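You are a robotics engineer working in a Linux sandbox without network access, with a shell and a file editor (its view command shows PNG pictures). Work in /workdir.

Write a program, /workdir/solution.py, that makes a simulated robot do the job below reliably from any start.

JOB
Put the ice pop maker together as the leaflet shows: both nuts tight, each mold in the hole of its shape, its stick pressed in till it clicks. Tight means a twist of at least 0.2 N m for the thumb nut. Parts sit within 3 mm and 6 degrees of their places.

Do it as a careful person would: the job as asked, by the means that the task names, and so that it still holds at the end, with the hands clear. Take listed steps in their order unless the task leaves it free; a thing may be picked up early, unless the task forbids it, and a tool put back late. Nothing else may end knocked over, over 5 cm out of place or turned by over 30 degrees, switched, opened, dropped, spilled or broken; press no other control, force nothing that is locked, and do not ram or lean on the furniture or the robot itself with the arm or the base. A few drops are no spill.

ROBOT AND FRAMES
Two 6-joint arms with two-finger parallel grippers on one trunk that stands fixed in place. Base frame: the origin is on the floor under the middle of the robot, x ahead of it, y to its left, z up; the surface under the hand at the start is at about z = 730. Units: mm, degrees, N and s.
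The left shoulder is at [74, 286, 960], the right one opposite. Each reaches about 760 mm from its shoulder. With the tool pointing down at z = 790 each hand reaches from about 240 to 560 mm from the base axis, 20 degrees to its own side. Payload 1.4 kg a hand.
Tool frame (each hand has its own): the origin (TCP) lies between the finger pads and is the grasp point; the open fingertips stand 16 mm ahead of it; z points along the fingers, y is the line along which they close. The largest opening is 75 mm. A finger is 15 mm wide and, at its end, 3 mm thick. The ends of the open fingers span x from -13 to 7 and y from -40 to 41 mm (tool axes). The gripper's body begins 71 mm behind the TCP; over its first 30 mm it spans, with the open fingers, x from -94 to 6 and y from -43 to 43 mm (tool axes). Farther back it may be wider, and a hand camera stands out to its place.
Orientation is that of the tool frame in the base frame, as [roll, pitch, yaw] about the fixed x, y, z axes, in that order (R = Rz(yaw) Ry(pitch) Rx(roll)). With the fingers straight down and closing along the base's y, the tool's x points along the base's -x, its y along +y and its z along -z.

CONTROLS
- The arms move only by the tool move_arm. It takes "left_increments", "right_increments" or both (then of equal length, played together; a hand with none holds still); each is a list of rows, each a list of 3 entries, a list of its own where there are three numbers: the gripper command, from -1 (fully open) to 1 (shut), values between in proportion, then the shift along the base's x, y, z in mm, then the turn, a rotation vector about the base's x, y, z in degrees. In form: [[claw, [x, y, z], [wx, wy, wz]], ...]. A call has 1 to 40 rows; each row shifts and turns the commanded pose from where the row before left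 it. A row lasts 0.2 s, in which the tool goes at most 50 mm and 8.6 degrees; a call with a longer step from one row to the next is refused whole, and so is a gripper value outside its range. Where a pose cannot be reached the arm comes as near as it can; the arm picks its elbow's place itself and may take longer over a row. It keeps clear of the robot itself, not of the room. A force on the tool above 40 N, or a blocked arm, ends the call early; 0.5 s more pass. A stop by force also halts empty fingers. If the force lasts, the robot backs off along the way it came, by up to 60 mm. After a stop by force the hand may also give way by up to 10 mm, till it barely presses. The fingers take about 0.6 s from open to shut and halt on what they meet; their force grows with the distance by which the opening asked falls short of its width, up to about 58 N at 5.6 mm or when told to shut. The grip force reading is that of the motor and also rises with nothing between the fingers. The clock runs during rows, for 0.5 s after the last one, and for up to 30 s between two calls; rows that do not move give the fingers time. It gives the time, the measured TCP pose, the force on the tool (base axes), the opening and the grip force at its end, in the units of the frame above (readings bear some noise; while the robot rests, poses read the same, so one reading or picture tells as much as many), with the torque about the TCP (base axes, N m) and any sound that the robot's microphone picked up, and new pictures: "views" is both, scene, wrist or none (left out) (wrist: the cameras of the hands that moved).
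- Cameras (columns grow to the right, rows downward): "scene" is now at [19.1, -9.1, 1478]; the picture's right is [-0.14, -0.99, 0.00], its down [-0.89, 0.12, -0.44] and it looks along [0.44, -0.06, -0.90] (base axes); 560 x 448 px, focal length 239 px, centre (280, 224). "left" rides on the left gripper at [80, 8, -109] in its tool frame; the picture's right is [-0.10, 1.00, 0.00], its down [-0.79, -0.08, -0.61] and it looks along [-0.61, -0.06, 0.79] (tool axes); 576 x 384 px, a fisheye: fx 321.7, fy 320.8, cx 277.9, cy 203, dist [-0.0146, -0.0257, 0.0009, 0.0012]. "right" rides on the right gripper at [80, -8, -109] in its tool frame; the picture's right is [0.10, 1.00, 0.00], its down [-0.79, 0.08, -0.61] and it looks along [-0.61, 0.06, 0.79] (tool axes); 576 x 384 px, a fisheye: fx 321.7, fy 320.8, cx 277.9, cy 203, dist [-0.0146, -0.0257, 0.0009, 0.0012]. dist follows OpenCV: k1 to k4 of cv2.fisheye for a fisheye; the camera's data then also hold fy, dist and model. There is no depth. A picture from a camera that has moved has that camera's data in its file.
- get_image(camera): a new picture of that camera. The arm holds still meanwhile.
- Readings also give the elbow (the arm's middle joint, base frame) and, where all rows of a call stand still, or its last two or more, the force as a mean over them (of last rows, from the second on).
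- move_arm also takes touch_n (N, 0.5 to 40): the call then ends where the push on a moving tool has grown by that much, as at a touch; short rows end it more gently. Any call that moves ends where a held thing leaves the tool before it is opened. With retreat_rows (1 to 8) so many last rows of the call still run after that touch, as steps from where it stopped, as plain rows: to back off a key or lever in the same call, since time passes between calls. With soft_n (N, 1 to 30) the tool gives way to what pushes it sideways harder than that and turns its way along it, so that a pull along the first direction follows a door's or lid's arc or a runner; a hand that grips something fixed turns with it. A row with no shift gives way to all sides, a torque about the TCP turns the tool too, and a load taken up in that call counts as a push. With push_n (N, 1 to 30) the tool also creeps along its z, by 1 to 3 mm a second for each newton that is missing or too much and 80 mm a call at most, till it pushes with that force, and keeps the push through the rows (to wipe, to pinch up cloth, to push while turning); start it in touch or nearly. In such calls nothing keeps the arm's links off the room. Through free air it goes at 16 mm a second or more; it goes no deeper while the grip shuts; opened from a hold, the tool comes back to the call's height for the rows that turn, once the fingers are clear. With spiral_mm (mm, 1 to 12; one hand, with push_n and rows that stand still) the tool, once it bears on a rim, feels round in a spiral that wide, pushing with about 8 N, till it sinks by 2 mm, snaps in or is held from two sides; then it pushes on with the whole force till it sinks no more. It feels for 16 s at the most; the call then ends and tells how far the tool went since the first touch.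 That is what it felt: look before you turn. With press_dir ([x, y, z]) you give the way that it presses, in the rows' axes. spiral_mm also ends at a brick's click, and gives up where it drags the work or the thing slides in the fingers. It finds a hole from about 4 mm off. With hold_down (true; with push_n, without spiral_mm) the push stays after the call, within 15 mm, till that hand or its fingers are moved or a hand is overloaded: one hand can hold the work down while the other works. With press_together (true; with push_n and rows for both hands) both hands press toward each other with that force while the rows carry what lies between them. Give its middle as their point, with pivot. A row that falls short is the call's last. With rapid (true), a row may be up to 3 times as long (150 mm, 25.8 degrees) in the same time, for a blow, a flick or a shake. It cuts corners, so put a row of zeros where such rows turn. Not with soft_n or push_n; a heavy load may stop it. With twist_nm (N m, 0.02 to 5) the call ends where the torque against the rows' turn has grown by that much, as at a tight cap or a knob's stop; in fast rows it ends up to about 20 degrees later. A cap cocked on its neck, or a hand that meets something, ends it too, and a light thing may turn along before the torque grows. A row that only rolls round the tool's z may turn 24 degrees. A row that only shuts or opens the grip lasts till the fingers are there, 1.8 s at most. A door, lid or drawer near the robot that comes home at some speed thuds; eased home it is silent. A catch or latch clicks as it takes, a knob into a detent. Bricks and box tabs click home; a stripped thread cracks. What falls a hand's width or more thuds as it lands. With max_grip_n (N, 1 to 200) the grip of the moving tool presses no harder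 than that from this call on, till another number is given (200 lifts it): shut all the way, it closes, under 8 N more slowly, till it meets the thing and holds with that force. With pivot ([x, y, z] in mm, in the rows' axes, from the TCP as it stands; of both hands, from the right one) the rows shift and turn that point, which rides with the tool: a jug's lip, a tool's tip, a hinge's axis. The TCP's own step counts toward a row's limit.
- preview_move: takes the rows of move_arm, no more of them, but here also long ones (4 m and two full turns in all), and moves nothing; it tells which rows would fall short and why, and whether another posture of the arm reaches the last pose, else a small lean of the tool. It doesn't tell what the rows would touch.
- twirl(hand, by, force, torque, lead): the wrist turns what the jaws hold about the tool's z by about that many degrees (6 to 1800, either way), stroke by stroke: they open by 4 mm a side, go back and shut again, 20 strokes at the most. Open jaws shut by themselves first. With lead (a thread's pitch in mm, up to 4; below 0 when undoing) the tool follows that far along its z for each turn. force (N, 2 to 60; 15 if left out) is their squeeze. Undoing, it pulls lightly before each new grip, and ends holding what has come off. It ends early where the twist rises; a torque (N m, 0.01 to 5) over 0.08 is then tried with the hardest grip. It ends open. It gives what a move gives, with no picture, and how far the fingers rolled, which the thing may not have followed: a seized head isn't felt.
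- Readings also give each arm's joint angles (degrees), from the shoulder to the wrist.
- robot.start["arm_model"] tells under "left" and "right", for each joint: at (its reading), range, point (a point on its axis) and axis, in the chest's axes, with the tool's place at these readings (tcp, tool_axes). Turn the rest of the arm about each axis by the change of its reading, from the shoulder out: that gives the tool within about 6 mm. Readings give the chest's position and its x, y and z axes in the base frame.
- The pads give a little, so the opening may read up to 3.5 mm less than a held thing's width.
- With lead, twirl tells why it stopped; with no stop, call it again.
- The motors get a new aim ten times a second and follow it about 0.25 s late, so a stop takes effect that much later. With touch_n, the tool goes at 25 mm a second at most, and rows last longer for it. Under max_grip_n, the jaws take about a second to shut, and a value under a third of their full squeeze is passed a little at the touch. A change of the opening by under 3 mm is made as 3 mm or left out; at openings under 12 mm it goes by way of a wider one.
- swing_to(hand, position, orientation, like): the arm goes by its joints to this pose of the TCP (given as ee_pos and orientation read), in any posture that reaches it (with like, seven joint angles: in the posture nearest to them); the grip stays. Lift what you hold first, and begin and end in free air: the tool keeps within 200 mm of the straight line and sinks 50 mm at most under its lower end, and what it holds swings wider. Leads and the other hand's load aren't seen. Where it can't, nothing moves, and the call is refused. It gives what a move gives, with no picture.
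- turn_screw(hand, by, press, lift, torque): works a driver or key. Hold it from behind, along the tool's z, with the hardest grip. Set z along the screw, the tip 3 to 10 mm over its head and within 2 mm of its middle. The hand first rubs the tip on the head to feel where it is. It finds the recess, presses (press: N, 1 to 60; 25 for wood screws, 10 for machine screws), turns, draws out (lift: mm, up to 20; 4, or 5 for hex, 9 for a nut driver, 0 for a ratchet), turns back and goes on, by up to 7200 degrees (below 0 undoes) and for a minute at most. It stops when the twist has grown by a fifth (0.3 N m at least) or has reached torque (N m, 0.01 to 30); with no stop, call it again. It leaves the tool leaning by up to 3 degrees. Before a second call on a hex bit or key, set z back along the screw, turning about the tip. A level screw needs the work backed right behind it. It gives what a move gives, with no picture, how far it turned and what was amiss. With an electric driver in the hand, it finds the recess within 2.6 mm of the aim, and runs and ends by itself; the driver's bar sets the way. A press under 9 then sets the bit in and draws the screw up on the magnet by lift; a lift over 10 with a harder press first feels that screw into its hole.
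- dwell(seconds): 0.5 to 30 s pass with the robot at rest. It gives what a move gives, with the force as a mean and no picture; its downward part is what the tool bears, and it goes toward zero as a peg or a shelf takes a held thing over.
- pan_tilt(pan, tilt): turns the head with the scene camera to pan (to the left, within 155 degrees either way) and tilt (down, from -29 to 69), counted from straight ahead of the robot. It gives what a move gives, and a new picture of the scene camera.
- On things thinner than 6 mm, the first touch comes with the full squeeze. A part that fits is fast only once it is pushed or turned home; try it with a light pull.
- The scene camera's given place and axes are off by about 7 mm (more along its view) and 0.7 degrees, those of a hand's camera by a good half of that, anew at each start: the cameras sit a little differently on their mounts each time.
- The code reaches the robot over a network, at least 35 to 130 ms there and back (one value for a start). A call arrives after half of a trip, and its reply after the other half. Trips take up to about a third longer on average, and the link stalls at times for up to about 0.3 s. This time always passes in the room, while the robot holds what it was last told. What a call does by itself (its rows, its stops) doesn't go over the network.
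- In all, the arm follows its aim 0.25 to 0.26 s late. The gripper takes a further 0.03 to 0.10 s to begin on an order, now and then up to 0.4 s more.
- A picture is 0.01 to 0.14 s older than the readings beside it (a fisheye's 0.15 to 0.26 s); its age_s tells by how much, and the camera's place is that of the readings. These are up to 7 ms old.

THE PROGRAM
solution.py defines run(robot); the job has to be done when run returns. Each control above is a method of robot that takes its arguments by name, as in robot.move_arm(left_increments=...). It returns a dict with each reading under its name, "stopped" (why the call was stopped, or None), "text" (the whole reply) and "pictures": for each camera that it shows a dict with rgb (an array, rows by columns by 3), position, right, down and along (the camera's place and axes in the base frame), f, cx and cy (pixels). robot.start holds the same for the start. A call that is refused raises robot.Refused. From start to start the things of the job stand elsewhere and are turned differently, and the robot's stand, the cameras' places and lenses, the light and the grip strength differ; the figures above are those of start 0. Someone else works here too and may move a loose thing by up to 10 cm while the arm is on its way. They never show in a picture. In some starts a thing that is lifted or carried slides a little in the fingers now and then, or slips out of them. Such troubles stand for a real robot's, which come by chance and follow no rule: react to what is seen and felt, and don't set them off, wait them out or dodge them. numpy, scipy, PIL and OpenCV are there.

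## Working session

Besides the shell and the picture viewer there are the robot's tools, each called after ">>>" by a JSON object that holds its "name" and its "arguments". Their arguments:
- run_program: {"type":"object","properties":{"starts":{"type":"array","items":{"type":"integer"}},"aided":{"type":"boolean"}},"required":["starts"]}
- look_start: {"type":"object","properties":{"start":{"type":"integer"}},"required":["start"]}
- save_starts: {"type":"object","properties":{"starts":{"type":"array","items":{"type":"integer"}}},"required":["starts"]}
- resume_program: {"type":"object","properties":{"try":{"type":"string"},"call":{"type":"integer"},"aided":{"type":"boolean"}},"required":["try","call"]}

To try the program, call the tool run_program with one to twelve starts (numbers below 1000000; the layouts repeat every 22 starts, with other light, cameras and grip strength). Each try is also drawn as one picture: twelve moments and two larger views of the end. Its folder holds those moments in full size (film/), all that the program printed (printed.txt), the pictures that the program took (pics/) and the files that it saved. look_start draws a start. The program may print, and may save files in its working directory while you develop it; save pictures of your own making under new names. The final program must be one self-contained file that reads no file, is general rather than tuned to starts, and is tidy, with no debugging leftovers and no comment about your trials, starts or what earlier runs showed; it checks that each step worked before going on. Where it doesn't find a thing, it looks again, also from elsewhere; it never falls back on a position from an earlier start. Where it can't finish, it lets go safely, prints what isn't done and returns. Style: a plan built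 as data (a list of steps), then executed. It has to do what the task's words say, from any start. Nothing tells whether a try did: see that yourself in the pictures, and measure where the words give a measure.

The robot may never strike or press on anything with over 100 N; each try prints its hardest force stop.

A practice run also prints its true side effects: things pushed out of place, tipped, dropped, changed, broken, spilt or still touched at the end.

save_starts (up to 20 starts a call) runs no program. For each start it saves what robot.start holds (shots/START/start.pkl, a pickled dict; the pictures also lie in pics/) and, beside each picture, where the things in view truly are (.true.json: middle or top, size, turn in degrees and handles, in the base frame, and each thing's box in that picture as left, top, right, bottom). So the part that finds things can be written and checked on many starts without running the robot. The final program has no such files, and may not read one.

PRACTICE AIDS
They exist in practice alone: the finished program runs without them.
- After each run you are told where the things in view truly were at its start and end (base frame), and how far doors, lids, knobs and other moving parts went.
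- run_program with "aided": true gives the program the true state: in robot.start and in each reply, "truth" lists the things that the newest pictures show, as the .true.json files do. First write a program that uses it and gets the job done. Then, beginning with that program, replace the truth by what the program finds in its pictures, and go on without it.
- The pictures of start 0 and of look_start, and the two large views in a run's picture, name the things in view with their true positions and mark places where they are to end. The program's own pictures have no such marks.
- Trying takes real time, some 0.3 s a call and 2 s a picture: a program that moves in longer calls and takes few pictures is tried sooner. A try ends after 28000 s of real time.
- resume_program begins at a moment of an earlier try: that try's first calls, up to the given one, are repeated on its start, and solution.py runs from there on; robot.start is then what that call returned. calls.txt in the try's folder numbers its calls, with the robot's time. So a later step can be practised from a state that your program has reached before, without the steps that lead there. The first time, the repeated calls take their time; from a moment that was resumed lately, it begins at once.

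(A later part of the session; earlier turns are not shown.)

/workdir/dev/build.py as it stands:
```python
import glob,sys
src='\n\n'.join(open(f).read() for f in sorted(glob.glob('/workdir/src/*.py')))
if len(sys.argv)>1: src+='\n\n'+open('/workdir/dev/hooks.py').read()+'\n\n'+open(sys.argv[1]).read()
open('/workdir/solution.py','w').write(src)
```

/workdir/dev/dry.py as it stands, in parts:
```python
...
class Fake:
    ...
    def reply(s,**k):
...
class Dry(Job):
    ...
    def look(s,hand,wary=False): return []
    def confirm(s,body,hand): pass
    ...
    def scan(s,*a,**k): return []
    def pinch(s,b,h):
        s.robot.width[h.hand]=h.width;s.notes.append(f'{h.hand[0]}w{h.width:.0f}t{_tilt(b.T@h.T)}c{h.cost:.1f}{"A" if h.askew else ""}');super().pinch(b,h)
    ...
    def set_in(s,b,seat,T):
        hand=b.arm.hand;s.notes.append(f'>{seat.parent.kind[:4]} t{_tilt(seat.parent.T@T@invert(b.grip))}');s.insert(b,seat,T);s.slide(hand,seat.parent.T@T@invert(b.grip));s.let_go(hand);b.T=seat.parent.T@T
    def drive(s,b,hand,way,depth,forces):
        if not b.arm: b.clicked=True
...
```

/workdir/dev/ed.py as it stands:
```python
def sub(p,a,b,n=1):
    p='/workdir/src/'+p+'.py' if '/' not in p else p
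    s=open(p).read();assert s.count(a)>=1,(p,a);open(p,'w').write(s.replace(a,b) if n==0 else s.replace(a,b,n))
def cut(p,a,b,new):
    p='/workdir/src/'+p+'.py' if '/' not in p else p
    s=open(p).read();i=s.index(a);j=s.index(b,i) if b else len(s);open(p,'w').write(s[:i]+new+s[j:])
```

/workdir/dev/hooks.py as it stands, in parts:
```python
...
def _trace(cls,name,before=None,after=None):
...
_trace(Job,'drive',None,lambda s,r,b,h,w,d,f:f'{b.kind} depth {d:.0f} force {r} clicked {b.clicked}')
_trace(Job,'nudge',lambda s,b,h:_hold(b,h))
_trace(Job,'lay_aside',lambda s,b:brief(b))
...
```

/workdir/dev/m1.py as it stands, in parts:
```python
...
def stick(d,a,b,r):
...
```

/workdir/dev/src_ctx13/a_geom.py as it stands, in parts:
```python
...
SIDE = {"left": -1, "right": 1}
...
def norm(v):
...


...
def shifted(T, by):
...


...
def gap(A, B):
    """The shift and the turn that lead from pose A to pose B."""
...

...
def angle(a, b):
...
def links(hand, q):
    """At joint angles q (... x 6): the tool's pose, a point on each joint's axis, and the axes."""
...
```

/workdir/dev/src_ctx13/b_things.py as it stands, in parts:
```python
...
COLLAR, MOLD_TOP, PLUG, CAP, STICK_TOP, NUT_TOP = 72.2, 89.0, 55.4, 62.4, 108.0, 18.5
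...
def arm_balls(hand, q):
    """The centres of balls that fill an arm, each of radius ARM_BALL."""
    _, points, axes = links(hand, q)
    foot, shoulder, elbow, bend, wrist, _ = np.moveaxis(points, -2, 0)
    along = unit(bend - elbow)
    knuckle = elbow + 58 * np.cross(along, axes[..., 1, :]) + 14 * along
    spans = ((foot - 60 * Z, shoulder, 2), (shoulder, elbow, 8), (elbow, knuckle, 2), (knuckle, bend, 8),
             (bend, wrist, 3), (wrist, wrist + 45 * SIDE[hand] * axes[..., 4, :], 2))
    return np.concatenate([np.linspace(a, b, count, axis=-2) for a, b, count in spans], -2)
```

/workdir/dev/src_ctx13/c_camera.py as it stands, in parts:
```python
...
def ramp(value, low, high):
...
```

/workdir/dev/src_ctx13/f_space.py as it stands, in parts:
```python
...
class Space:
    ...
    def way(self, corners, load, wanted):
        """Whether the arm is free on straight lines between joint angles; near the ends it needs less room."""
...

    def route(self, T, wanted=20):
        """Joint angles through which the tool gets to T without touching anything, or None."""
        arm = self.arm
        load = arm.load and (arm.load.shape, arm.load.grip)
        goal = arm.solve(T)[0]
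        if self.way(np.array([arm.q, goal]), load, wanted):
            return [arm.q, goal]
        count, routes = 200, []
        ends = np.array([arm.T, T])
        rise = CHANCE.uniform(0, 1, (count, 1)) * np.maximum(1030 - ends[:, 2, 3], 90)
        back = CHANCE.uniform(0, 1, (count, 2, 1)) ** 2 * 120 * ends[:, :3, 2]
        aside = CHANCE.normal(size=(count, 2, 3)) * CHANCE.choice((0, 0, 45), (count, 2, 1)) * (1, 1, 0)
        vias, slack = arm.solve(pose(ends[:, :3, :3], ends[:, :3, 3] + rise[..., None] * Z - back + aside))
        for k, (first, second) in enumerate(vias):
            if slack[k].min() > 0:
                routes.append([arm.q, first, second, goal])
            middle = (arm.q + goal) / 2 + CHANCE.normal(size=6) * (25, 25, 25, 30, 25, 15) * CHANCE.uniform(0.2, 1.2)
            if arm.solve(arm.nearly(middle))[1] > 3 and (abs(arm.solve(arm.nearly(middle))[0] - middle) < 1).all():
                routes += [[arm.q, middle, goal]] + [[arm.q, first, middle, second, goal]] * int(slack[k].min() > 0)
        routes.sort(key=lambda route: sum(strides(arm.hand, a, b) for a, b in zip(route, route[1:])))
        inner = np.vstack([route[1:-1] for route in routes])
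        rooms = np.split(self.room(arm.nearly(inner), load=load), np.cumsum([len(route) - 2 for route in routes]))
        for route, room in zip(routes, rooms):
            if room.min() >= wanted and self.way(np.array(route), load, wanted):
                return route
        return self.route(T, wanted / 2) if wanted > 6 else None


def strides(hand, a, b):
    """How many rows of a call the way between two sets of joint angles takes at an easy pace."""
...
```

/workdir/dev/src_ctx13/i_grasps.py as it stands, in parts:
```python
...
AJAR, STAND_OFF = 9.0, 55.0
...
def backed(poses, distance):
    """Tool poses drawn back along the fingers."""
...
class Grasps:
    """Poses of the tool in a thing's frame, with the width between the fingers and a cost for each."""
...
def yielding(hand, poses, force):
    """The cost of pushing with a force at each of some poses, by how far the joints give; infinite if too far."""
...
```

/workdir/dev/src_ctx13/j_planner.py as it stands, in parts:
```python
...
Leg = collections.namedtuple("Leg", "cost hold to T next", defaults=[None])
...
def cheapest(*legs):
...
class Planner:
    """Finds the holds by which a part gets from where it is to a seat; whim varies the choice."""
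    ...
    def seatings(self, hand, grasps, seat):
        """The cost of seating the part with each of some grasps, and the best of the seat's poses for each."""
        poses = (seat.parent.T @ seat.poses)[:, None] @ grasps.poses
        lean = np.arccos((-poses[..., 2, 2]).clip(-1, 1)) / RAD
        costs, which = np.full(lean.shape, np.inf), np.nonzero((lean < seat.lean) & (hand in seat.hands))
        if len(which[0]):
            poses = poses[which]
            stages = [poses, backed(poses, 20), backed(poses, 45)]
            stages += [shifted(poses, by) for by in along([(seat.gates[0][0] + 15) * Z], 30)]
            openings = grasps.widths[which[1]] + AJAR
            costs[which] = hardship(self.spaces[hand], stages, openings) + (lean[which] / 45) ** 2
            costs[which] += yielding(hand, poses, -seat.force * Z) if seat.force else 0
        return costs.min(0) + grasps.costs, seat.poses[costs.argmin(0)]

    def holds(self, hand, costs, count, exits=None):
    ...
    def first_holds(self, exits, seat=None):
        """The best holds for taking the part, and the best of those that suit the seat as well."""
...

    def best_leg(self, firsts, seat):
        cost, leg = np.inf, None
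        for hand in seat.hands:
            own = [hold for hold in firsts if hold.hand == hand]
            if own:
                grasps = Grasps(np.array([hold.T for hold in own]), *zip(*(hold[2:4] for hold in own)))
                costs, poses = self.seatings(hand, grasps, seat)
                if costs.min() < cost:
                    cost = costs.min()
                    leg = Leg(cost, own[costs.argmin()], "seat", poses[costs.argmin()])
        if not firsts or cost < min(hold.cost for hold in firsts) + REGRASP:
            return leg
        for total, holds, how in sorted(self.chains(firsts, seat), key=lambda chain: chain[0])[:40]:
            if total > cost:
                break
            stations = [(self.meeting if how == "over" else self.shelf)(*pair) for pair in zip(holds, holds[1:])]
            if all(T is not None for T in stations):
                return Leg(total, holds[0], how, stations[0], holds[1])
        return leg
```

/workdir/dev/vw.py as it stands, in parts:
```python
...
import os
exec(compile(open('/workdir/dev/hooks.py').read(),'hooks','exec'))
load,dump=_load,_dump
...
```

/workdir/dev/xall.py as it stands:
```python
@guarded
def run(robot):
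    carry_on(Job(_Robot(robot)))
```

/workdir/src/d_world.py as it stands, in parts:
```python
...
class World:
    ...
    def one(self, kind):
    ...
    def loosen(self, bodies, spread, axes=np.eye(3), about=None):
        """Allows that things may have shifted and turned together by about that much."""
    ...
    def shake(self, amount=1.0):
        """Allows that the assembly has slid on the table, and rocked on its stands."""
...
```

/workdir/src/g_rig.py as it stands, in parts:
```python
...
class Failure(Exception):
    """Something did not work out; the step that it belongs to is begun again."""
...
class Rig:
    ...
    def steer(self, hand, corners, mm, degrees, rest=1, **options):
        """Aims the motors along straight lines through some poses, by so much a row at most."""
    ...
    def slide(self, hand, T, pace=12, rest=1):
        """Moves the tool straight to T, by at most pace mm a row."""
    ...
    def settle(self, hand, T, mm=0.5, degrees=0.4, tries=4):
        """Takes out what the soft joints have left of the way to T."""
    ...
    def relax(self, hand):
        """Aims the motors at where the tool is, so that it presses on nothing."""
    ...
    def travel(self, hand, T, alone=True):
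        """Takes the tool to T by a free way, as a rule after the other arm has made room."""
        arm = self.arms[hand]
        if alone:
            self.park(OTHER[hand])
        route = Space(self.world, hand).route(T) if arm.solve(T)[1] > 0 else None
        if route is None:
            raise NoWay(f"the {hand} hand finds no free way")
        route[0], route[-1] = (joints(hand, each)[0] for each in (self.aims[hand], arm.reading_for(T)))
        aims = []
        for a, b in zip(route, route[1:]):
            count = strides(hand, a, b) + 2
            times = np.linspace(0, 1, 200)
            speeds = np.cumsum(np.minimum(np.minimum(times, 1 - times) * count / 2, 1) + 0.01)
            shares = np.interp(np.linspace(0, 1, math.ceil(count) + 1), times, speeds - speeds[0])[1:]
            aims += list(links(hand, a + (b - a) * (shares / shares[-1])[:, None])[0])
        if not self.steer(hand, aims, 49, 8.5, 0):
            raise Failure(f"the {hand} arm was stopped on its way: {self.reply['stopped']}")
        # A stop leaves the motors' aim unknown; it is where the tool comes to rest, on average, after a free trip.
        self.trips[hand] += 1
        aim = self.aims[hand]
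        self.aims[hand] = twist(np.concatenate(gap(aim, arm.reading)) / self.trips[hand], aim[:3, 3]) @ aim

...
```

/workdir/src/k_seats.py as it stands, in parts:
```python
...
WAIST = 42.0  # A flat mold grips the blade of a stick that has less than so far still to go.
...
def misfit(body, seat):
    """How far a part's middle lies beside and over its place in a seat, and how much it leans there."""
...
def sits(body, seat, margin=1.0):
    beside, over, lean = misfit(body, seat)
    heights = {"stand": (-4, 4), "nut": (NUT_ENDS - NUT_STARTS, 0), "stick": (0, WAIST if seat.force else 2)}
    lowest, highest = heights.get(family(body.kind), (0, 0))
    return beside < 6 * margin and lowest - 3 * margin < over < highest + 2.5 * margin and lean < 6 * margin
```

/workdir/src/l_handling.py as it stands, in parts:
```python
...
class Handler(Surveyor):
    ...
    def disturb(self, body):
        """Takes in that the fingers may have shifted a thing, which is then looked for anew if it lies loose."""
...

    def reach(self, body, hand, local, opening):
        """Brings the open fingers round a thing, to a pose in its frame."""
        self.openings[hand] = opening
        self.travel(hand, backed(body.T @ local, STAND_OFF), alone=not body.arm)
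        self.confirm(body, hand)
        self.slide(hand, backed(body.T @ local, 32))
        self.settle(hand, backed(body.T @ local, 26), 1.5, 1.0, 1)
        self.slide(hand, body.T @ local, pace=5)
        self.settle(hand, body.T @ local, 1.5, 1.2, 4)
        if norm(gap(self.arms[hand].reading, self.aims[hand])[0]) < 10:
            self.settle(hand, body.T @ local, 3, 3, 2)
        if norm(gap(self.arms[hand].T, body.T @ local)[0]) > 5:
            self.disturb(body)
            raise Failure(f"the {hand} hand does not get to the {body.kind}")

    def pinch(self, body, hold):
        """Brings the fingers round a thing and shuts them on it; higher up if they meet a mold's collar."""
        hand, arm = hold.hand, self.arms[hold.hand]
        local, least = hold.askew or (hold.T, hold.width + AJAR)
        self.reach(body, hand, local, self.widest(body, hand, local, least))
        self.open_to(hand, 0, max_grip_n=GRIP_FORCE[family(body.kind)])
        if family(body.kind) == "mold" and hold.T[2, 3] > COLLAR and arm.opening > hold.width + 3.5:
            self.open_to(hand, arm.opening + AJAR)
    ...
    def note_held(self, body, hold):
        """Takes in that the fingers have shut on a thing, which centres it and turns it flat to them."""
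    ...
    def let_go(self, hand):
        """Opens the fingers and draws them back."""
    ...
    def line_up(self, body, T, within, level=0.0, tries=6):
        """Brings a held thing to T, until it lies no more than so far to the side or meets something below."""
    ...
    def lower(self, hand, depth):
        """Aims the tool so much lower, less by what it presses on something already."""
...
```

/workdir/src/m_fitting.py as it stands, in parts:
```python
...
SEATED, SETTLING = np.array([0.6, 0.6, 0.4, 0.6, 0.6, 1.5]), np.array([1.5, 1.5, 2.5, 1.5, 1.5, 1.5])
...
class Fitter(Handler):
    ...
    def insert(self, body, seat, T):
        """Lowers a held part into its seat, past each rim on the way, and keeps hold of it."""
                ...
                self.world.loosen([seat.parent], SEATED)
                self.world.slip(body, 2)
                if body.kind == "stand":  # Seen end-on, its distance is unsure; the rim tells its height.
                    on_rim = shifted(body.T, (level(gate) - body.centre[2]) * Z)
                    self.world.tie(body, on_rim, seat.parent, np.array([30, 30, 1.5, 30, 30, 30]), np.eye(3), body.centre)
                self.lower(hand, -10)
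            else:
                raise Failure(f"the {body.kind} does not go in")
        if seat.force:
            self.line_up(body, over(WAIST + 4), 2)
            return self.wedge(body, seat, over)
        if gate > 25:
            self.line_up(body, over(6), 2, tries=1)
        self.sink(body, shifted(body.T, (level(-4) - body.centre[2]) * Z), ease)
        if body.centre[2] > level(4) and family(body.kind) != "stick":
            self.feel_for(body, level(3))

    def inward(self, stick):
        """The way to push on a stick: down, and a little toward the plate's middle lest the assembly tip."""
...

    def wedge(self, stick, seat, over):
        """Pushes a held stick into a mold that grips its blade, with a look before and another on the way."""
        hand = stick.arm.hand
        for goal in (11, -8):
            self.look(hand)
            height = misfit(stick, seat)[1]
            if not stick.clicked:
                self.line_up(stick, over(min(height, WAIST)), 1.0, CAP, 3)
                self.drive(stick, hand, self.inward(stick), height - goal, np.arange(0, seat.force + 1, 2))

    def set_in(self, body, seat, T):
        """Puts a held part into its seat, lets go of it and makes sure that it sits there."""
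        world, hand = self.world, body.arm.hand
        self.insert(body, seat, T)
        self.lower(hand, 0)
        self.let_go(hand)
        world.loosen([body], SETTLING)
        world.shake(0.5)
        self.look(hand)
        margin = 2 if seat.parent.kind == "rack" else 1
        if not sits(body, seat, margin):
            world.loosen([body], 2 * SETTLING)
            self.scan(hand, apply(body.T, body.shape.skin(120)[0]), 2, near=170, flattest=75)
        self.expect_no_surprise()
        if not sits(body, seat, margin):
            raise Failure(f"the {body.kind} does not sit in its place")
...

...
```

```bash
cd /workdir; sed -n 1,260p src/d_world.py
```

```text
# ------------------------------------------------------------------ the estimate of arms and things

LEVEL = np.array([1, 1, 0, 0, 0, 1.0])
SLIP = np.array([0.8, 0.2, 0.8, 0.6, 2.0, 0.6])
BALL = unit(block((-1, 0, 1), (-1, 0, 1), (-1, 0, 1))[np.arange(27) != 13])


def read_pose(reply, hand):
    R = Rotation.from_euler("xyz", reply[hand + "_orientation"], degrees=True).as_matrix()
    return pose(R, reply[hand + "_ee_pos"])


@functools.lru_cache(maxsize=None)
def clouds(shape):
    return [np.vstack([solid.corners, solid.skin(60)[0]]) for solid in shape.solids]


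class Arm:
    """An arm's readings, and the errors that lie between them and the truth."""

    FOOT, ZERO, MOUNT, FLEX, PLAY, DRIFT = (slice(6 * k, 6 * k + 6) for k in range(6))
    TYPICAL = np.r_[np.zeros(18), 0, 0.04, 0.03, 0.28, 0.35, 0, 0.135, 0.17, 0.17, 0.14, 0.18, 0.05, np.zeros(6)]
    SPREAD = np.r_[9, 9, 9, 0.7, 0.7, 0.7, 1, 1.2, 1.2, 3, 3, 3, 3, 3, 3, 0.4, 0.4, 0.4,
                   0, 0.015, 0.02, 0.12, 0.2, 0, 0.04, 0.08, 0.08, 0.06, 0.06, 0.04, 0.04, 0.03, 0.04, 0.07, 0.07, 0.07]
    BENDING = np.array([0.15, 0.15, 0.2, 0.35, 0.35, 0.35])
    MASSES = np.array([1.4, 1.0, 0.45, 0.4, 0.7])

    def __init__(self, hand, first, reply):
        self.hand, self.slot = hand, np.arange(first, first + 36)
        self.errors = self.TYPICAL.copy()
        self.q, self.slack = joints(hand, read_pose(reply, hand))[0], np.zeros(6)
        self.load, self.span = None, 0.0
        self.read(reply)

    def read(self, reply):
        """Takes a reply's readings; returns how far the joints went."""
        self.reading, self.opening = read_pose(reply, self.hand), reply[self.hand + "_gripper_width"]
        travel = joints(self.hand, self.reading)[0] - self.q
        self.q, self.slack = self.q + travel, np.clip(self.slack + travel / 0.135, -1, 1)
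        return norm(travel)

    def strains(self, q, slack):
        """The torque of gravity on each joint, and the side of its play at which the joint rests."""
        T, points, axes = links(self.hand, q)
        centres = np.vstack([(points[1:5] + points[2:]) / 2, apply(T, (-40, 0, -90))])
        weights = np.triu(np.tile(self.MASSES, (6, 1)), -1) * 9.81e-3
        arms = weights @ centres - weights.sum(1)[:, None] * points
        torques = axes[:, 1] * arms[:, 0] - axes[:, 0] * arms[:, 1]
        side = np.tanh(torques / 0.1)
        return torques, side - (1 - abs(side)) * slack

    def bias(self, q, slack):
        torques, side = self.strains(q, slack)
        e = self.errors
        return e[self.ZERO] + e[self.DRIFT] + e[self.FLEX] * torques + e[self.PLAY] * side

    @property
    def foot(self):
        return twist(self.errors[self.FOOT], ARM_FOOT[self.hand])

    def true(self, q, slack):
        return self.foot @ links(self.hand, q + self.bias(q, slack))[0]

    @property
    def T(self):
        return self.true(self.q, self.slack)

    def nearly(self, q):
        """The tool's true poses at some joint readings, near enough for planning."""
        return self.foot @ links(self.hand, q + self.offset)[0]

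    def balls(self, q):
        return apply(self.foot, arm_balls(self.hand, q + self.offset).reshape(-1, 3)).reshape(*q.shape[:-1], -1, 3)

    @property
    def offset(self):
        return self.bias(self.q, self.slack)

    def solve(self, T):
        """The joint readings, near enough for planning, at which the tool is truly at T, and their room."""
        q, room = joints(self.hand, invert(self.foot) @ T)
        q, room = q - self.offset, np.minimum(room, joints(self.hand, T)[1] + 3)
        return q, np.minimum(room, np.minimum(q - JOINT_RANGE[:, 0], JOINT_RANGE[:, 1] - q).min(-1))

    def reading_for(self, T):
        """What the arm will read when its tool has gone from here to the true pose T."""
        true = joints(self.hand, invert(self.foot) @ T)[0]
        way = true - self.q - self.bias(self.q, self.slack)
        slack = np.clip(self.slack + way / 0.06, -1, 1)
        return links(self.hand, true - self.bias(self.q + way, slack))[0]

    def jacobian(self, about):
        """How the errors shift and turn the tool, about a point."""
        _, points, axes = links(self.hand, self.q + self.errors[self.ZERO])
        each = np.c_[np.cross(axes, about - points) * RAD, axes].T
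        torques, side = self.strains(self.q, self.slack)
        return np.hstack([carried(ARM_FOOT[self.hand], about), each, np.zeros((6, 6)), each * torques, each * side, each])

    def fingers(self):
        return [(FINGERS[side], self.T @ pose(at=Y * side * self.opening / 2)) for side in (1, -1)]


class Body:
    """A thing at pose T. While a hand holds it, grip is its pose in the tool's frame.

    Evidence is how much of its edges the last pictures should show, support the share that they did show.
    On its way to a seat, goal is its pose there. Once it is built in, home names its place.
    """

    def __init__(self, kind, slot):
        self.kind, self.shape, self.slot = kind, SHAPES[kind], slot
        self.T, self.arm, self.grip = np.eye(4), None, None
        self.support = self.evidence = self.bore = 0.0
        self.doubted, self.clicked, self.goal, self.home = False, False, None, None

    @property
    def centre(self):
        return apply(self.T, self.shape.centre)

    @property
    def merit(self):
        return self.evidence * (self.support - 0.3)


class World:
    """Arms, scene camera and things, with the covariance of their errors (a Kalman filter)."""

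    CAMERA = np.arange(72, 78)

    def __init__(self, reply):
        self.arms = {hand: Arm(hand, 36 * k, reply) for k, hand in enumerate(HANDS)}
        self.scene, self.bodies = np.zeros(6), []
        self.table, self.floor = np.array([[150.0, -700], [800, 700]]), TABLE
        self.casts = {name: [] for name in ("scene", *HANDS)}
        self.P = np.diag(np.r_[Arm.SPREAD, Arm.SPREAD, 5, 5, 8, 0.7, 0.7, 0.7] ** 2)
        self.add("platform", np.eye(4), np.array([1, 1, 2, 0.1, 0.1, 0.1]))

    def read(self, reply):
        for arm in self.arms.values():
            kept, i = math.exp(-arm.read(reply) / 20), arm.slot[Arm.DRIFT]
            arm.errors[Arm.DRIFT] *= kept
            self.P[i] *= kept
            self.P[:, i] *= kept
            self.P[i, i] += (1 - kept ** 2) * Arm.SPREAD[Arm.DRIFT] ** 2
        self.refresh()

    def refresh(self):
        for body in self.bodies:
            if body.arm:
                body.T = body.arm.T @ body.grip

    def all(self, kind):
        return [body for body in self.bodies if kind in body.kind]

    def one(self, kind):
        return next(iter(self.all(kind)), None)

    def add(self, kind, T, spread):
        body = Body(kind, len(self.P) + np.arange(6))
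        self.P = np.pad(self.P, (0, 6))
        self.bodies.append(body)
        self.put(body, T, spread)
        return body

    def remove(self, body):
        kept = np.setdiff1d(np.arange(len(self.P)), body.slot)
        self.P = self.P[np.ix_(kept, kept)]
        self.bodies.remove(body)
        for other in self.bodies:
            other.slot = np.searchsorted(kept, other.slot)

    def put(self, body, T, spread, arm=None, axes=np.eye(3), about=None):
        """Starts a thing's estimate anew, at rest or in an arm's hand."""
        if body.arm and body.arm.load is body:
            body.arm.load = None
        body.T, body.arm = T, arm
        if arm:
            body.grip, arm.load, arm.span = invert(arm.T) @ T, body, arm.opening
        self.P[body.slot] = self.P[:, body.slot] = 0
        self.loosen([body], spread, axes, about)

    def pass_to(self, body, arm):
        """Notes that a thing rides with an arm from now on, or with none."""
        before = self.jacobian(body, body.centre)
        if body.arm and body.arm.load is body:
            body.arm.load = None
        body.arm = arm
        if arm:
            body.grip, arm.load, arm.span = invert(arm.T) @ body.T, body, arm.opening
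        after, G = self.jacobian(body, body.centre), np.eye(len(self.P))
        G[body.slot] += np.linalg.solve(after[:, body.slot], before - after)
        self.P = G @ self.P @ G.T

    def tie(self, body, T, holder, spread, axes, about):
        """Takes in that an arm or a thing keeps a thing at T, give or take spread along and about some axes."""
        H = self.jacobian(body, about)
        if isinstance(holder, Arm):
            H[:, holder.slot] -= holder.jacobian(about)
        else:
            H -= self.jacobian(holder, about)
        way = T @ invert(body.T)
        self.learn(in_axes(axes.T) @ H, in_axes(axes.T) @ np.r_[apply(way, about) - about, turn_of(way[:3, :3])], spread)

    def jolt(self, arm):
        """Allows that an arm bends under a load, or springs back from one."""
        i = arm.slot[Arm.DRIFT]
        self.P[i, i] += Arm.BENDING ** 2

    def loosen(self, bodies, spread, axes=np.eye(3), about=None):
        """Allows that things may have shifted and turned together by about that much."""
        G = np.zeros((len(self.P), 6))
        for body in bodies:
            lever = carried(bodies[0].centre if about is None else about, body.centre)
            G[body.slot] = in_axes(body.T[:3, :3].T) @ lever @ in_axes(axes) * spread
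        self.P += G @ G.T

    def slip(self, body, amount=1):
        """Allows that a held thing has slid in the fingers; a stand's wide faces keep it flat to them."""
        spread = SLIP * (1, 1, 1, 0.15, 1, 0.15) if body.kind == "stand" else SLIP
        self.loosen([body], amount * spread, body.arm.T[:3, :3], apply(body.arm.T, PAD))

    def jacobian(self, body, about):
        """How the errors shift and turn a thing, about a point."""
        H = np.zeros((6, len(self.P)))
        H[:, body.slot] = carried(body.centre, about) @ in_axes(body.T[:3, :3])
        if body.arm:
            H[:, body.arm.slot] = body.arm.jacobian(about)
        return H

    def camera_jacobian(self, picture, about, moving=True):
        H, arm = np.zeros((6, len(self.P))), self.arms.get(picture.name)
        if arm and moving:
            H[:, arm.slot] = arm.jacobian(about)
        slot = arm.slot[Arm.MOUNT] if arm else self.CAMERA
        H[:, slot] = carried(picture.T[:3, 3], about) @ in_axes(picture.T[:3, :3])
        return H

    def correct(self, change):
        for arm in self.arms.values():
            arm.errors += change[arm.slot]
        self.scene += change[self.CAMERA]
        for body in self.bodies:
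            own = twist(change[body.slot], body.shape.centre)
            body.T = body.T @ own
            if body.arm:
                body.grip = body.grip @ own
        self.refresh()

    def learn(self, H, surprise, noise):
        """Takes in that H times the errors is known to be surprise, give or take noise."""
        gain = np.linalg.solve(H @ self.P @ H.T + np.diag(np.square(noise)), H @ self.P).T
        self.correct(gain @ surprise)
        self.P -= gain @ H @ self.P

    def picture(self, name, data):
        """A picture just taken, with the robot's own parts in it marked."""
        picture = Picture(name, data)
        if name in self.arms:
            arm = self.arms[name]
            picture.q, picture.slack, picture.tool = arm.q, arm.slack, arm.T
```

```bash
cd /workdir/dev; cp -r ../src /workdir/dev/src_040; cat > /tmp/e1.py <<'EOF'
from ed import *
sub('b_things','(wrist, wrist + 45 * SIDE[hand] * axes[..., 4, :], 2))','(wrist, wrist - 63 * SIDE[hand] * axes[..., 4, :], 3))')
cut('l_handling','    def reach(self','    def pinch(','''    def reach(self, body, hand, local, opening):
        """Brings the open fingers round a thing, to a pose in its frame."""
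        arm, self.openings[hand] = self.arms[hand], opening
        self.travel(hand, backed(body.T @ local, STAND_OFF), alone=not body.arm)
        self.confirm(body, hand)
        goal = body.T @ local
        self.slide(hand, backed(goal, 32))
        self.settle(hand, backed(goal, 26), 1.5, 1.0, 1)
        if norm(gap(arm.T, backed(goal, 26))[0]) > 8:
            self.relax(hand)
            self.slide(hand, backed(arm.T, 30), pace=8)
            self.world.shake(2)
            raise Failure(f"the {hand} arm is held up on its way to the {body.kind}")
        self.slide(hand, goal, pace=5)
        self.settle(hand, goal, 1.5, 1.2, 4)
        if norm(gap(arm.reading, self.aims[hand])[0]) < 10:
            self.settle(hand, goal, 3, 3, 2)
        if norm(gap(arm.T, goal)[0]) > 5:
            self.disturb(body)
            raise Failure(f"the {hand} hand does not get to the {body.kind}")

''')
sub('g_rig','''        if not self.steer(hand, aims, 49, 8.5, 0):
''','''        if not self.steer(hand, aims, 49, 8.5, 0) and (self.reply["stopped"] or norm(gap(arm.T, T)[0]) > 15):
''')
sub('f_space','''        routes.sort(key=lambda route: sum(strides(arm.hand, a, b) for a, b in zip(route, route[1:])))
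''','''        routes.sort(key=self.toil)
''')
sub('f_space','''    def route(self, T, wanted=20):''','''    def toil(self, route):
        """The cost of a route by its length and, lest a load fall far, by its height."""
        hand = self.arm.hand
        height = links(hand, np.array(route))[0][:, 2, 3].max() if self.arm.load else 0
        return sum(strides(hand, a, b) for a, b in zip(route, route[1:])) + height / 20

    def route(self, T, wanted=20):''')
sub('j_planner','''            costs[which] += yielding(hand, poses, -seat.force * Z) if seat.force else 0
''','''            if seat.force:
                costs[which] += yielding(hand, poses, -seat.force * Z) + 1.5 * ramp(lean[which], 32, 45)
''')
sub('k_seats','''    lowest, highest = heights''','''    if seat.force and over > CAP - PLUG:  # Held by its blade alone, a stick can lean far.
        margin *= 3
    lowest, highest = heights''')
sub('m_fitting','return self.wedge(body, seat, over)','return self.wedge(body, seat, T)')
cut('m_fitting','    def wedge(','        margin = 2 if','''    def wedge(self, stick, seat, T):
        """Pushes a held stick into a mold that grips its blade, with a look before and another on the way."""
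        hand = stick.arm.hand
        for goal in (11, -8):
            self.look(hand)
            height = misfit(stick, seat)[1]
            if not stick.clicked:
                self.line_up(stick, shifted(seat.parent.T @ T, min(height, WAIST) * Z), 1.0, CAP, 3)
                self.drive(stick, hand, self.inward(stick), height - goal, np.arange(0, seat.force + 1, 2))

    def wedge_on(self, stick, seat):
        """Takes a steep hold, if there is one, of a stick that is stuck on its way into a mold, and pushes it on."""
        T = min(seat.poses, key=lambda T: angle((seat.parent.T @ T)[:3, 0], stick.T[:3, 0]))
        planner, seat = Planner(self.world, stick, self.whim), seat._replace(poses=T[None], lean=35)
        leg = planner.direct_leg(planner.first_holds([(0, [Z])], seat), seat)
        if leg:
            self.pinch(stick, leg.hold)
            self.note_held(stick, leg.hold)
            self.wedge(stick, seat, T)
            self.leave(stick)

    def leave(self, body):
        """Lets go of a part in its seat, and looks at it."""
        hand = body.arm.hand
        self.lower(hand, 0)
        self.let_go(hand)
        self.world.loosen([body], SETTLING)
        self.world.shake(0.5)
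        self.look(hand)

    def set_in(self, body, seat, T):
        """Puts a held part into its seat, lets go of it and makes sure that it sits there."""
        world, hand = self.world, body.arm.hand
        self.insert(body, seat, T)
        self.leave(body)
''')
cut('j_planner','    def best_leg(','        if not firsts or cost <','''    def direct_leg(self, firsts, seat):
        """The best leg by which the part gets to the seat with the first hold, if there is one."""
        legs = []
        for hand in seat.hands:
            own = [hold for hold in firsts if hold.hand == hand]
            if own:
                grasps = Grasps(np.array([hold.T for hold in own]), *zip(*(hold[2:4] for hold in own)))
                costs, poses = self.seatings(hand, grasps, seat)
                legs += [Leg(cost, hold, "seat", T) for cost, hold, T in zip(costs, own, poses) if np.isfinite(cost)]
        return cheapest(*legs)

    def best_leg(self, firsts, seat):
        """The first leg of the best way to the seat, be it direct or by a change of holds."""
        leg = self.direct_leg(firsts, seat)
        cost = leg.cost if leg else np.inf
''')
sub('n_job','''        if not stick.clicked:
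            self.press_home''','''        if not stick.clicked and seat.force and misfit(stick, seat)[1] > CAP - PLUG:
            self.wedge_on(stick, seat)
        if not stick.clicked:
            self.press_home''')
sub('/workdir/dev/hooks.py',"_trace(Job,'nudge'","_trace(Job,'wedge_on',lambda s,b,seat:np.round(misfit(b,seat),1),lambda s,r,b,seat:np.round(misfit(b,seat),1))\n_trace(Job,'nudge'")
EOF
PYTHONPATH=. python3 /tmp/e1.py && python3 build.py /workdir/dev/xall.py; sed -n 260,463p ../src/d_world.py | grep -n -A14 -E "def (shake|built|watch)"; cat vw.py | head -20
```

```text
125:    def built(self):
126-        return [body for body in self.bodies if body.home]
127-
128:    def shake(self, amount=1.0):
129-        """Allows that the assembly has slid on the table, and rocked on its stands."""
130-        base, built = self.one("base"), self.built()
131-        self.loosen([base] + built, amount * np.array([1, 1, 0.05, 0.02, 0.02, 0.5]))
132-        self.loosen(built, amount * np.array([0.4, 0.4, 0.15, 0.5, 0.2, 0.1]), base.T[:3, :3], base.centre)
133-        for body in built:
134-            self.loosen([body], np.full(6, 0.15 * math.sqrt(amount)))
135-
136-    def visible(self, picture, points):
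137-        eye = picture.T[:3, 3]
138-        distances, rays = norm(points - eye), unit(points - eye)
139-        seen = picture.shows(picture.pixels(points), distances)
140-        for body in self.bodies:
141-            seen &= depth_of(body.shape, body.T, eye, rays) > distances - 1.5
142-        return seen
--
154:    def watch(self, pictures):
155-        """Follows things that have shifted a little, and casts doubt on those that are gone."""
156-        for _ in range(2):
157-            evidence = sum(body.evidence for body in self.built())
158-            if evidence > 60 and sum(body.support * body.evidence for body in self.built()) < 0.5 * evidence:
159-                self.shake(6)
160-                self.fit(pictures, [self.one("base")] + self.built())
161-        for body in self.bodies:
162-            part = body.kind in PARTS
163-            if body.kind in FIXTURES or body.evidence < (25 if part else 150) or body.support > 0.35:
164-                continue
165-            if not body.arm:
166-                self.refit(pictures, body)
167-            if part and body.support < 0.3 and (body.evidence > 45 or body.arm):
168-                body.doubted |= min(self.coloured(picture, body) for picture in pictures) < 0.6
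exec(open("/workdir/dev/lib.py").read())
import os
exec(compile(open('/workdir/dev/hooks.py').read(),'hooks','exec'))
load,dump=_load,_dump
def oldlog(run):
    L=pickle.load(open(f'/workdir/runs/{run}/log.pkl','rb'))
    for i in range(1,len(L)):
        for k,v in L[i-1][2].items():
            if k!='pictures': L[i][2].setdefault(k,v)
    return [l[2] for l in L]
def folder(run): return sorted(glob.glob(f'/workdir/runs/{run}'))[-1]
def log(run):
    f=open(folder(run)+'/log.pkl','rb');L={}
    while True:
        try: n,name,k,o=pickle.load(f)
        except Exception: return L
        L[n]=dict(o,name=name,args=k)
def decoded(p): return dict(p,rgb=cv2.imdecode(p['rgb'],1))
def seen(run,n,L=None,before=False):
    L=L or log(run);w=load(f'{folder(run)}/w/{n}_before.pkl')[0] if before else load(f'{folder(run)}/w/{n}.pkl')
```

```bash
cd /workdir/dev; cat > /tmp/e2.py <<'EOF'
from ed import *
cut('l_handling','        goal = body.T @ local\n','            self.disturb(body)\n            raise Failure(f"the {hand} hand does not get to','''        self.slide(hand, backed(body.T @ local, 32))
        self.settle(hand, backed(body.T @ local, 26), 1.5, 1.0, 1)
        if norm(gap(arm.T, backed(body.T @ local, 26))[0]) > 8:
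            self.relax(hand)
            self.slide(hand, backed(arm.T, 30), pace=8)
            self.world.shake(2)
            raise Failure(f"the {hand} arm is held up on its way to the {body.kind}")
        self.slide(hand, body.T @ local, pace=5)
        self.settle(hand, body.T @ local, 1.5, 1.2, 4)
        if norm(gap(arm.reading, self.aims[hand])[0]) < 10:
            self.settle(hand, body.T @ local, 3, 3, 2)
        if norm(gap(arm.T, body.T @ local)[0]) > 5:
''')
sub('/workdir/dev/dry.py',"s.let_go(hand);b.T=seat.parent.T@T\n","s.let_go(hand);b.T=shifted(seat.parent.T@T,23*Z*bool(seat.force and os.environ.get('STUCK')))\n")
EOF
PYTHONPATH=. python3 /tmp/e2.py && python3 build.py /workdir/dev/xall.py; cat lib.py | head -5; export OMP_NUM_THREADS=1 OPENBLAS_NUM_THREADS=1; (STUCK=1 V=1 timeout 560 python3 dry.py 18 12 > /tmp/d1.txt 2>&1 &) ; STUCK=1 V=1 timeout 560 python3 dry.py 21 16 > /tmp/d2.txt 2>&1; cut -c1-150 /tmp/d1.txt /tmp/d2.txt | grep -E "layout|LEFT|flat stick|\['|Error"
```

```text
import glob,os,pickle,sys,time
import numpy as np
np.set_printoptions(precision=2,suppress=True,linewidth=170)
for _f in sorted(glob.glob('/workdir/src/*.py')): exec(compile(open(_f).read(),_f,'exec'))
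def grid(ims,n):
layout 18
  plug far flat stick: rw21t46c1.4 >flat t45 lw11t30c0.2 Plt15 (20s) | 
  plug near flat stick: rw11t15c0.2 >flat t15 rw11t15c0.2 Prt20 | 
  LEFT [] cpu 125 sim 805
layout 12
  plug far flat stick: rw11t30c0.1 >flat t30 rw11t30c0.3 Prt10 | 
  plug near flat stick: rw10t27c1.7 over lw10t89c0.7 over rw11t50c0.8 >flat t15 rw11t15c0.3 Prt20 | 
  LEFT [] cpu 81 sim 776
layout 21
  plug far flat stick: rw11t15c0.2 >flat t15 rw11t30c0.2 Prt10 (18s) | 
  plug near flat stick: rw3t82c4.2A over lw52t53c4.0 >flat t30 rw11t15c0.2 Prt20 (31s) | 
  LEFT [] cpu 187 sim 854
layout 16
  plug far flat stick: rw11t15c0.2 >flat t15 rw11t30c0.2 Prt10 | 
  plug near square stick:  (27s) | ['other things lie in the way of the rack']
  plug near square stick:  (23s) | ['other things lie in the way of the rack']
  plug near flat stick: rw10t18c0.6 over lw52t88c1.0 over rw11t73c0.8 >flat t15 rw11t15c0.2 Prt20 (15s) | 
  LEFT [] cpu 217 sim 939
```

```bash
cd /workdir/dev; export OMP_NUM_THREADS=1 OPENBLAS_NUM_THREADS=1; nohup python3 dry.py 0 1 2 3 4 5 6 7 8 > /tmp/d1.txt 2>&1 &
cd /workdir/dev; export OMP_NUM_THREADS=1 OPENBLAS_NUM_THREADS=1; nohup python3 dry.py 9 10 11 13 14 15 17 19 20 > /tmp/d2.txt 2>&1 &
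sleep 2; cd /workdir; awk 'length>120{print FILENAME":"FNR": "length}' src/*.py; sed -n 260,384p src/d_world.py
```

```text
src/d_world.py:97: 122
src/d_world.py:202: 121
src/j_planner.py:62: 121
src/j_planner.py:77: 123
src/j_planner.py:309: 122
src/j_planner.py:332: 121
src/l_handling.py:186: 121
src/m_fitting.py:51: 122
            picture.q, picture.slack, picture.tool = arm.q, arm.slack, arm.T
            picture.mount = invert(arm.reading) @ picture.told
        self.aim(picture)
        self.mask(picture)
        self.balance(picture)
        return picture

    def balance(self, picture):
        """Takes a camera's colour cast out, going by the robot's own grey parts."""
        if picture.name in self.arms:
            patch = block((7,), np.linspace(8, 13, 5), np.linspace(-50, -28, 12))
            fingers = zip(self.arms[picture.name].fingers(), (1, -1))
            grey = np.vstack([apply(T, patch * (1, side, 1)) for (_, T), side in fingers])
        else:
            grey = block(np.linspace(60, 140, 8), np.linspace(-200, 200, 30), (859,))
        colours = sample(picture.rgb, picture.pixels(grey)[None])[0]
        self.casts[picture.name].append(np.median(colours / (colours.mean(1, keepdims=True) + 1e-3), 0))
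        picture.rgb /= np.median(self.casts[picture.name], 0).clip(0.85, 1.15).astype(np.float32)

    def aim(self, picture):
        arm = self.arms.get(picture.name)
        if arm:
            picture.T = arm.true(picture.q, picture.slack) @ picture.mount @ twist(arm.errors[Arm.MOUNT])
        else:
            picture.T = picture.told @ twist(self.scene)

    def mask(self, picture):
        picture.cover[:] = FAR
        for arm in self.arms.values():
            own = arm.hand == picture.name
            pieces = arm.fingers() + [(PALM, arm.T), (CAMERA, arm.T)][:1 if own else 2]
            picture.hide([apply(T, cloud) for shape, T in pieces for cloud in clouds(shape)], 2 if own else 3)
            if not own:
                picture.hide([centre + BALL * ARM_BALL for centre in arm.balls(arm.q)], 3)

    def sights(self, pictures, bodies, current, with_fingers):
        """For each thing in each picture: the thing, its edges, its pose, and how the errors move it there."""
        for picture in pictures:
            self.aim(picture)
            for body in bodies:
                others = [(other.shape, other.T) for other in self.bodies if other is not body]
                edges = Edges(picture, body.shape, body.T, others)
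                if edges.weights.sum() > 4:
                    H = self.jacobian(body, body.centre) - self.camera_jacobian(picture, body.centre)
                    H[:, :self.CAMERA[-1] + 1] *= current
                    yield body, edges, body.T, H
            if with_fingers and picture.name in self.arms:
                for shape, T in self.arms[picture.name].fingers():
                    bare = copy.copy(picture)
                    bare.cover = np.full_like(picture.cover, FAR)
                    edges = Edges(bare, shape, T, [])
                    edges.keep(edges.by_colour & (shape.points[edges.index, 2] > -25))
                    yield None, edges, T, -self.camera_jacobian(picture, apply(T, shape.centre), moving=False)

    def fit(self, pictures, bodies=None, current=True, with_fingers=False):
        """Refines the estimate by the edges in pictures; those that are not current leave the arms alone."""
        bodies = [body for body in self.bodies if body.kind != "leaflet"] if bodies is None else bodies
        total, limit, absent = np.zeros(len(self.P)), 40.0, []
        for body in bodies:
            body.support = body.evidence = 0.0
        for _ in range(6):
            sights = [sight for sight in self.sights(pictures, bodies, current, with_fingers) if sight[0] not in absent]
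            if not sights:
                self.correct(-total)
                return
            H = np.vstack([np.vstack([sight[3], np.zeros(len(self.P))]) for sight in sights])
            own = [0.12] * 6 if current else [0.6, 0.6, 0.6, 0.3, 0.3, 0.3]
            noise = np.ravel([own + [0.7 if body and body.arm else 0.2] for body, *_ in sights])
            S = H @ self.P @ H.T + np.diag(noise ** 2)
            blocks = [slice(7 * k, 7 * k + 7) for k in range(len(sights))]
            for (_, edges, T, _), k in zip(sights, blocks):
                edges.search(T, S[k, k], limit)
            pull, strength, supports = anneal([sight[1] for sight in sights], blocks, S, H @ total)
            change = self.P @ H.T @ pull - total
            self.correct(change)
            total += change
            moved = max(abs(sight[1].jacobian @ (H[k] @ change)).max() for sight, k in zip(sights, blocks))
            for body in set(sight[0] for sight in sights) - {None}:
                mine = np.array([each for sight, each in zip(sights, supports) if sight[0] is body])
                body.support, body.evidence = mine[:, 0].sum() / mine[:, 1].sum(), mine[:, 1].sum()
            unseen = [body for body in bodies if body not in absent and body.evidence and body.support < 0.3]
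            if limit < 40:
                absent += unseen
            if moved < 1.5 and not unseen:
                break
            limit = float(np.clip(moved, 3, limit / 2))
        self.P -= self.P @ H.T @ np.linalg.solve(np.eye(len(S)) + strength @ S, strength) @ H @ self.P
        self.P = (self.P + self.P.T) / 2
        for picture in pictures:
            self.aim(picture)

    def guesses(self, body):
        """Where else a thing may lie: for each guess, the arguments with which put() starts from it."""
        if body.arm:
            axes, pad = body.arm.T[:3, :3], apply(body.arm.T, PAD)
            slides = [np.r_[7 * way, 0, 0, 0] for way in rot(Y, range(0, 360, 60)) @ X]
            slides += [np.r_[0, 0, 0, degrees * Y] for degrees in (0, 8, -8)]
            return [(twist(in_axes(axes) @ slide, pad) @ body.T, np.array([3, 0.4, 3, 1, 5, 1]), body.arm, axes, pad)
                    for slide in slides]
        if body.kind not in PARTS:
            return [(T, np.array([12, 12, 0.5, 0.1, 0.1, 3]))
                    for T in shifted(body.T, block((0, -35, 35), (0, -25, 25), (0,)))]
        poses = [body.T]
        if body.kind == "nut":  # Its outline is much the same from all sides.
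            own, leans = body.T[:3, 2], ((0, 360), (26, 60), (90, 45))
            for axis in np.vstack([rot(Z, range(0, 360, step)) @ rot(Y, lean) @ Z for lean, step in leans]):
                axis = -axis if axis @ own < -0.5 else axis
                poses.append(twist(np.r_[0, 0, 0, unit(np.cross(own, axis)) * angle(own, axis)], body.centre) @ body.T)
        return [(T, np.array([4, 4, 2, 4, 4, 6])) for T in poses]

    def refit(self, pictures, body, margin=1.3):
        """Seeks the edges of a thing farther off, and takes what is found if it matches clearly better."""
        start, P = body.T, self.P.copy()
        least = min(max(body.support + 0.15, 0.55), 0.74) if body.arm else 0.55
        best = margin * max(body.merit, 0.1 * body.evidence), start, body.grip, body.support, body.evidence, P
        for guess in self.guesses(body):
            self.P = P.copy()
            self.put(body, *guess)
            self.fit(pictures, [body], current=False)
            if body.support > least and body.merit > best[0]:
                best = body.merit, body.T, body.grip, body.support, body.evidence, self.P
        _, body.T, body.grip, body.support, body.evidence, self.P = best
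        body.bore *= max(start[:3, 2] @ body.T[:3, 2], 0)

    def built(self):
```

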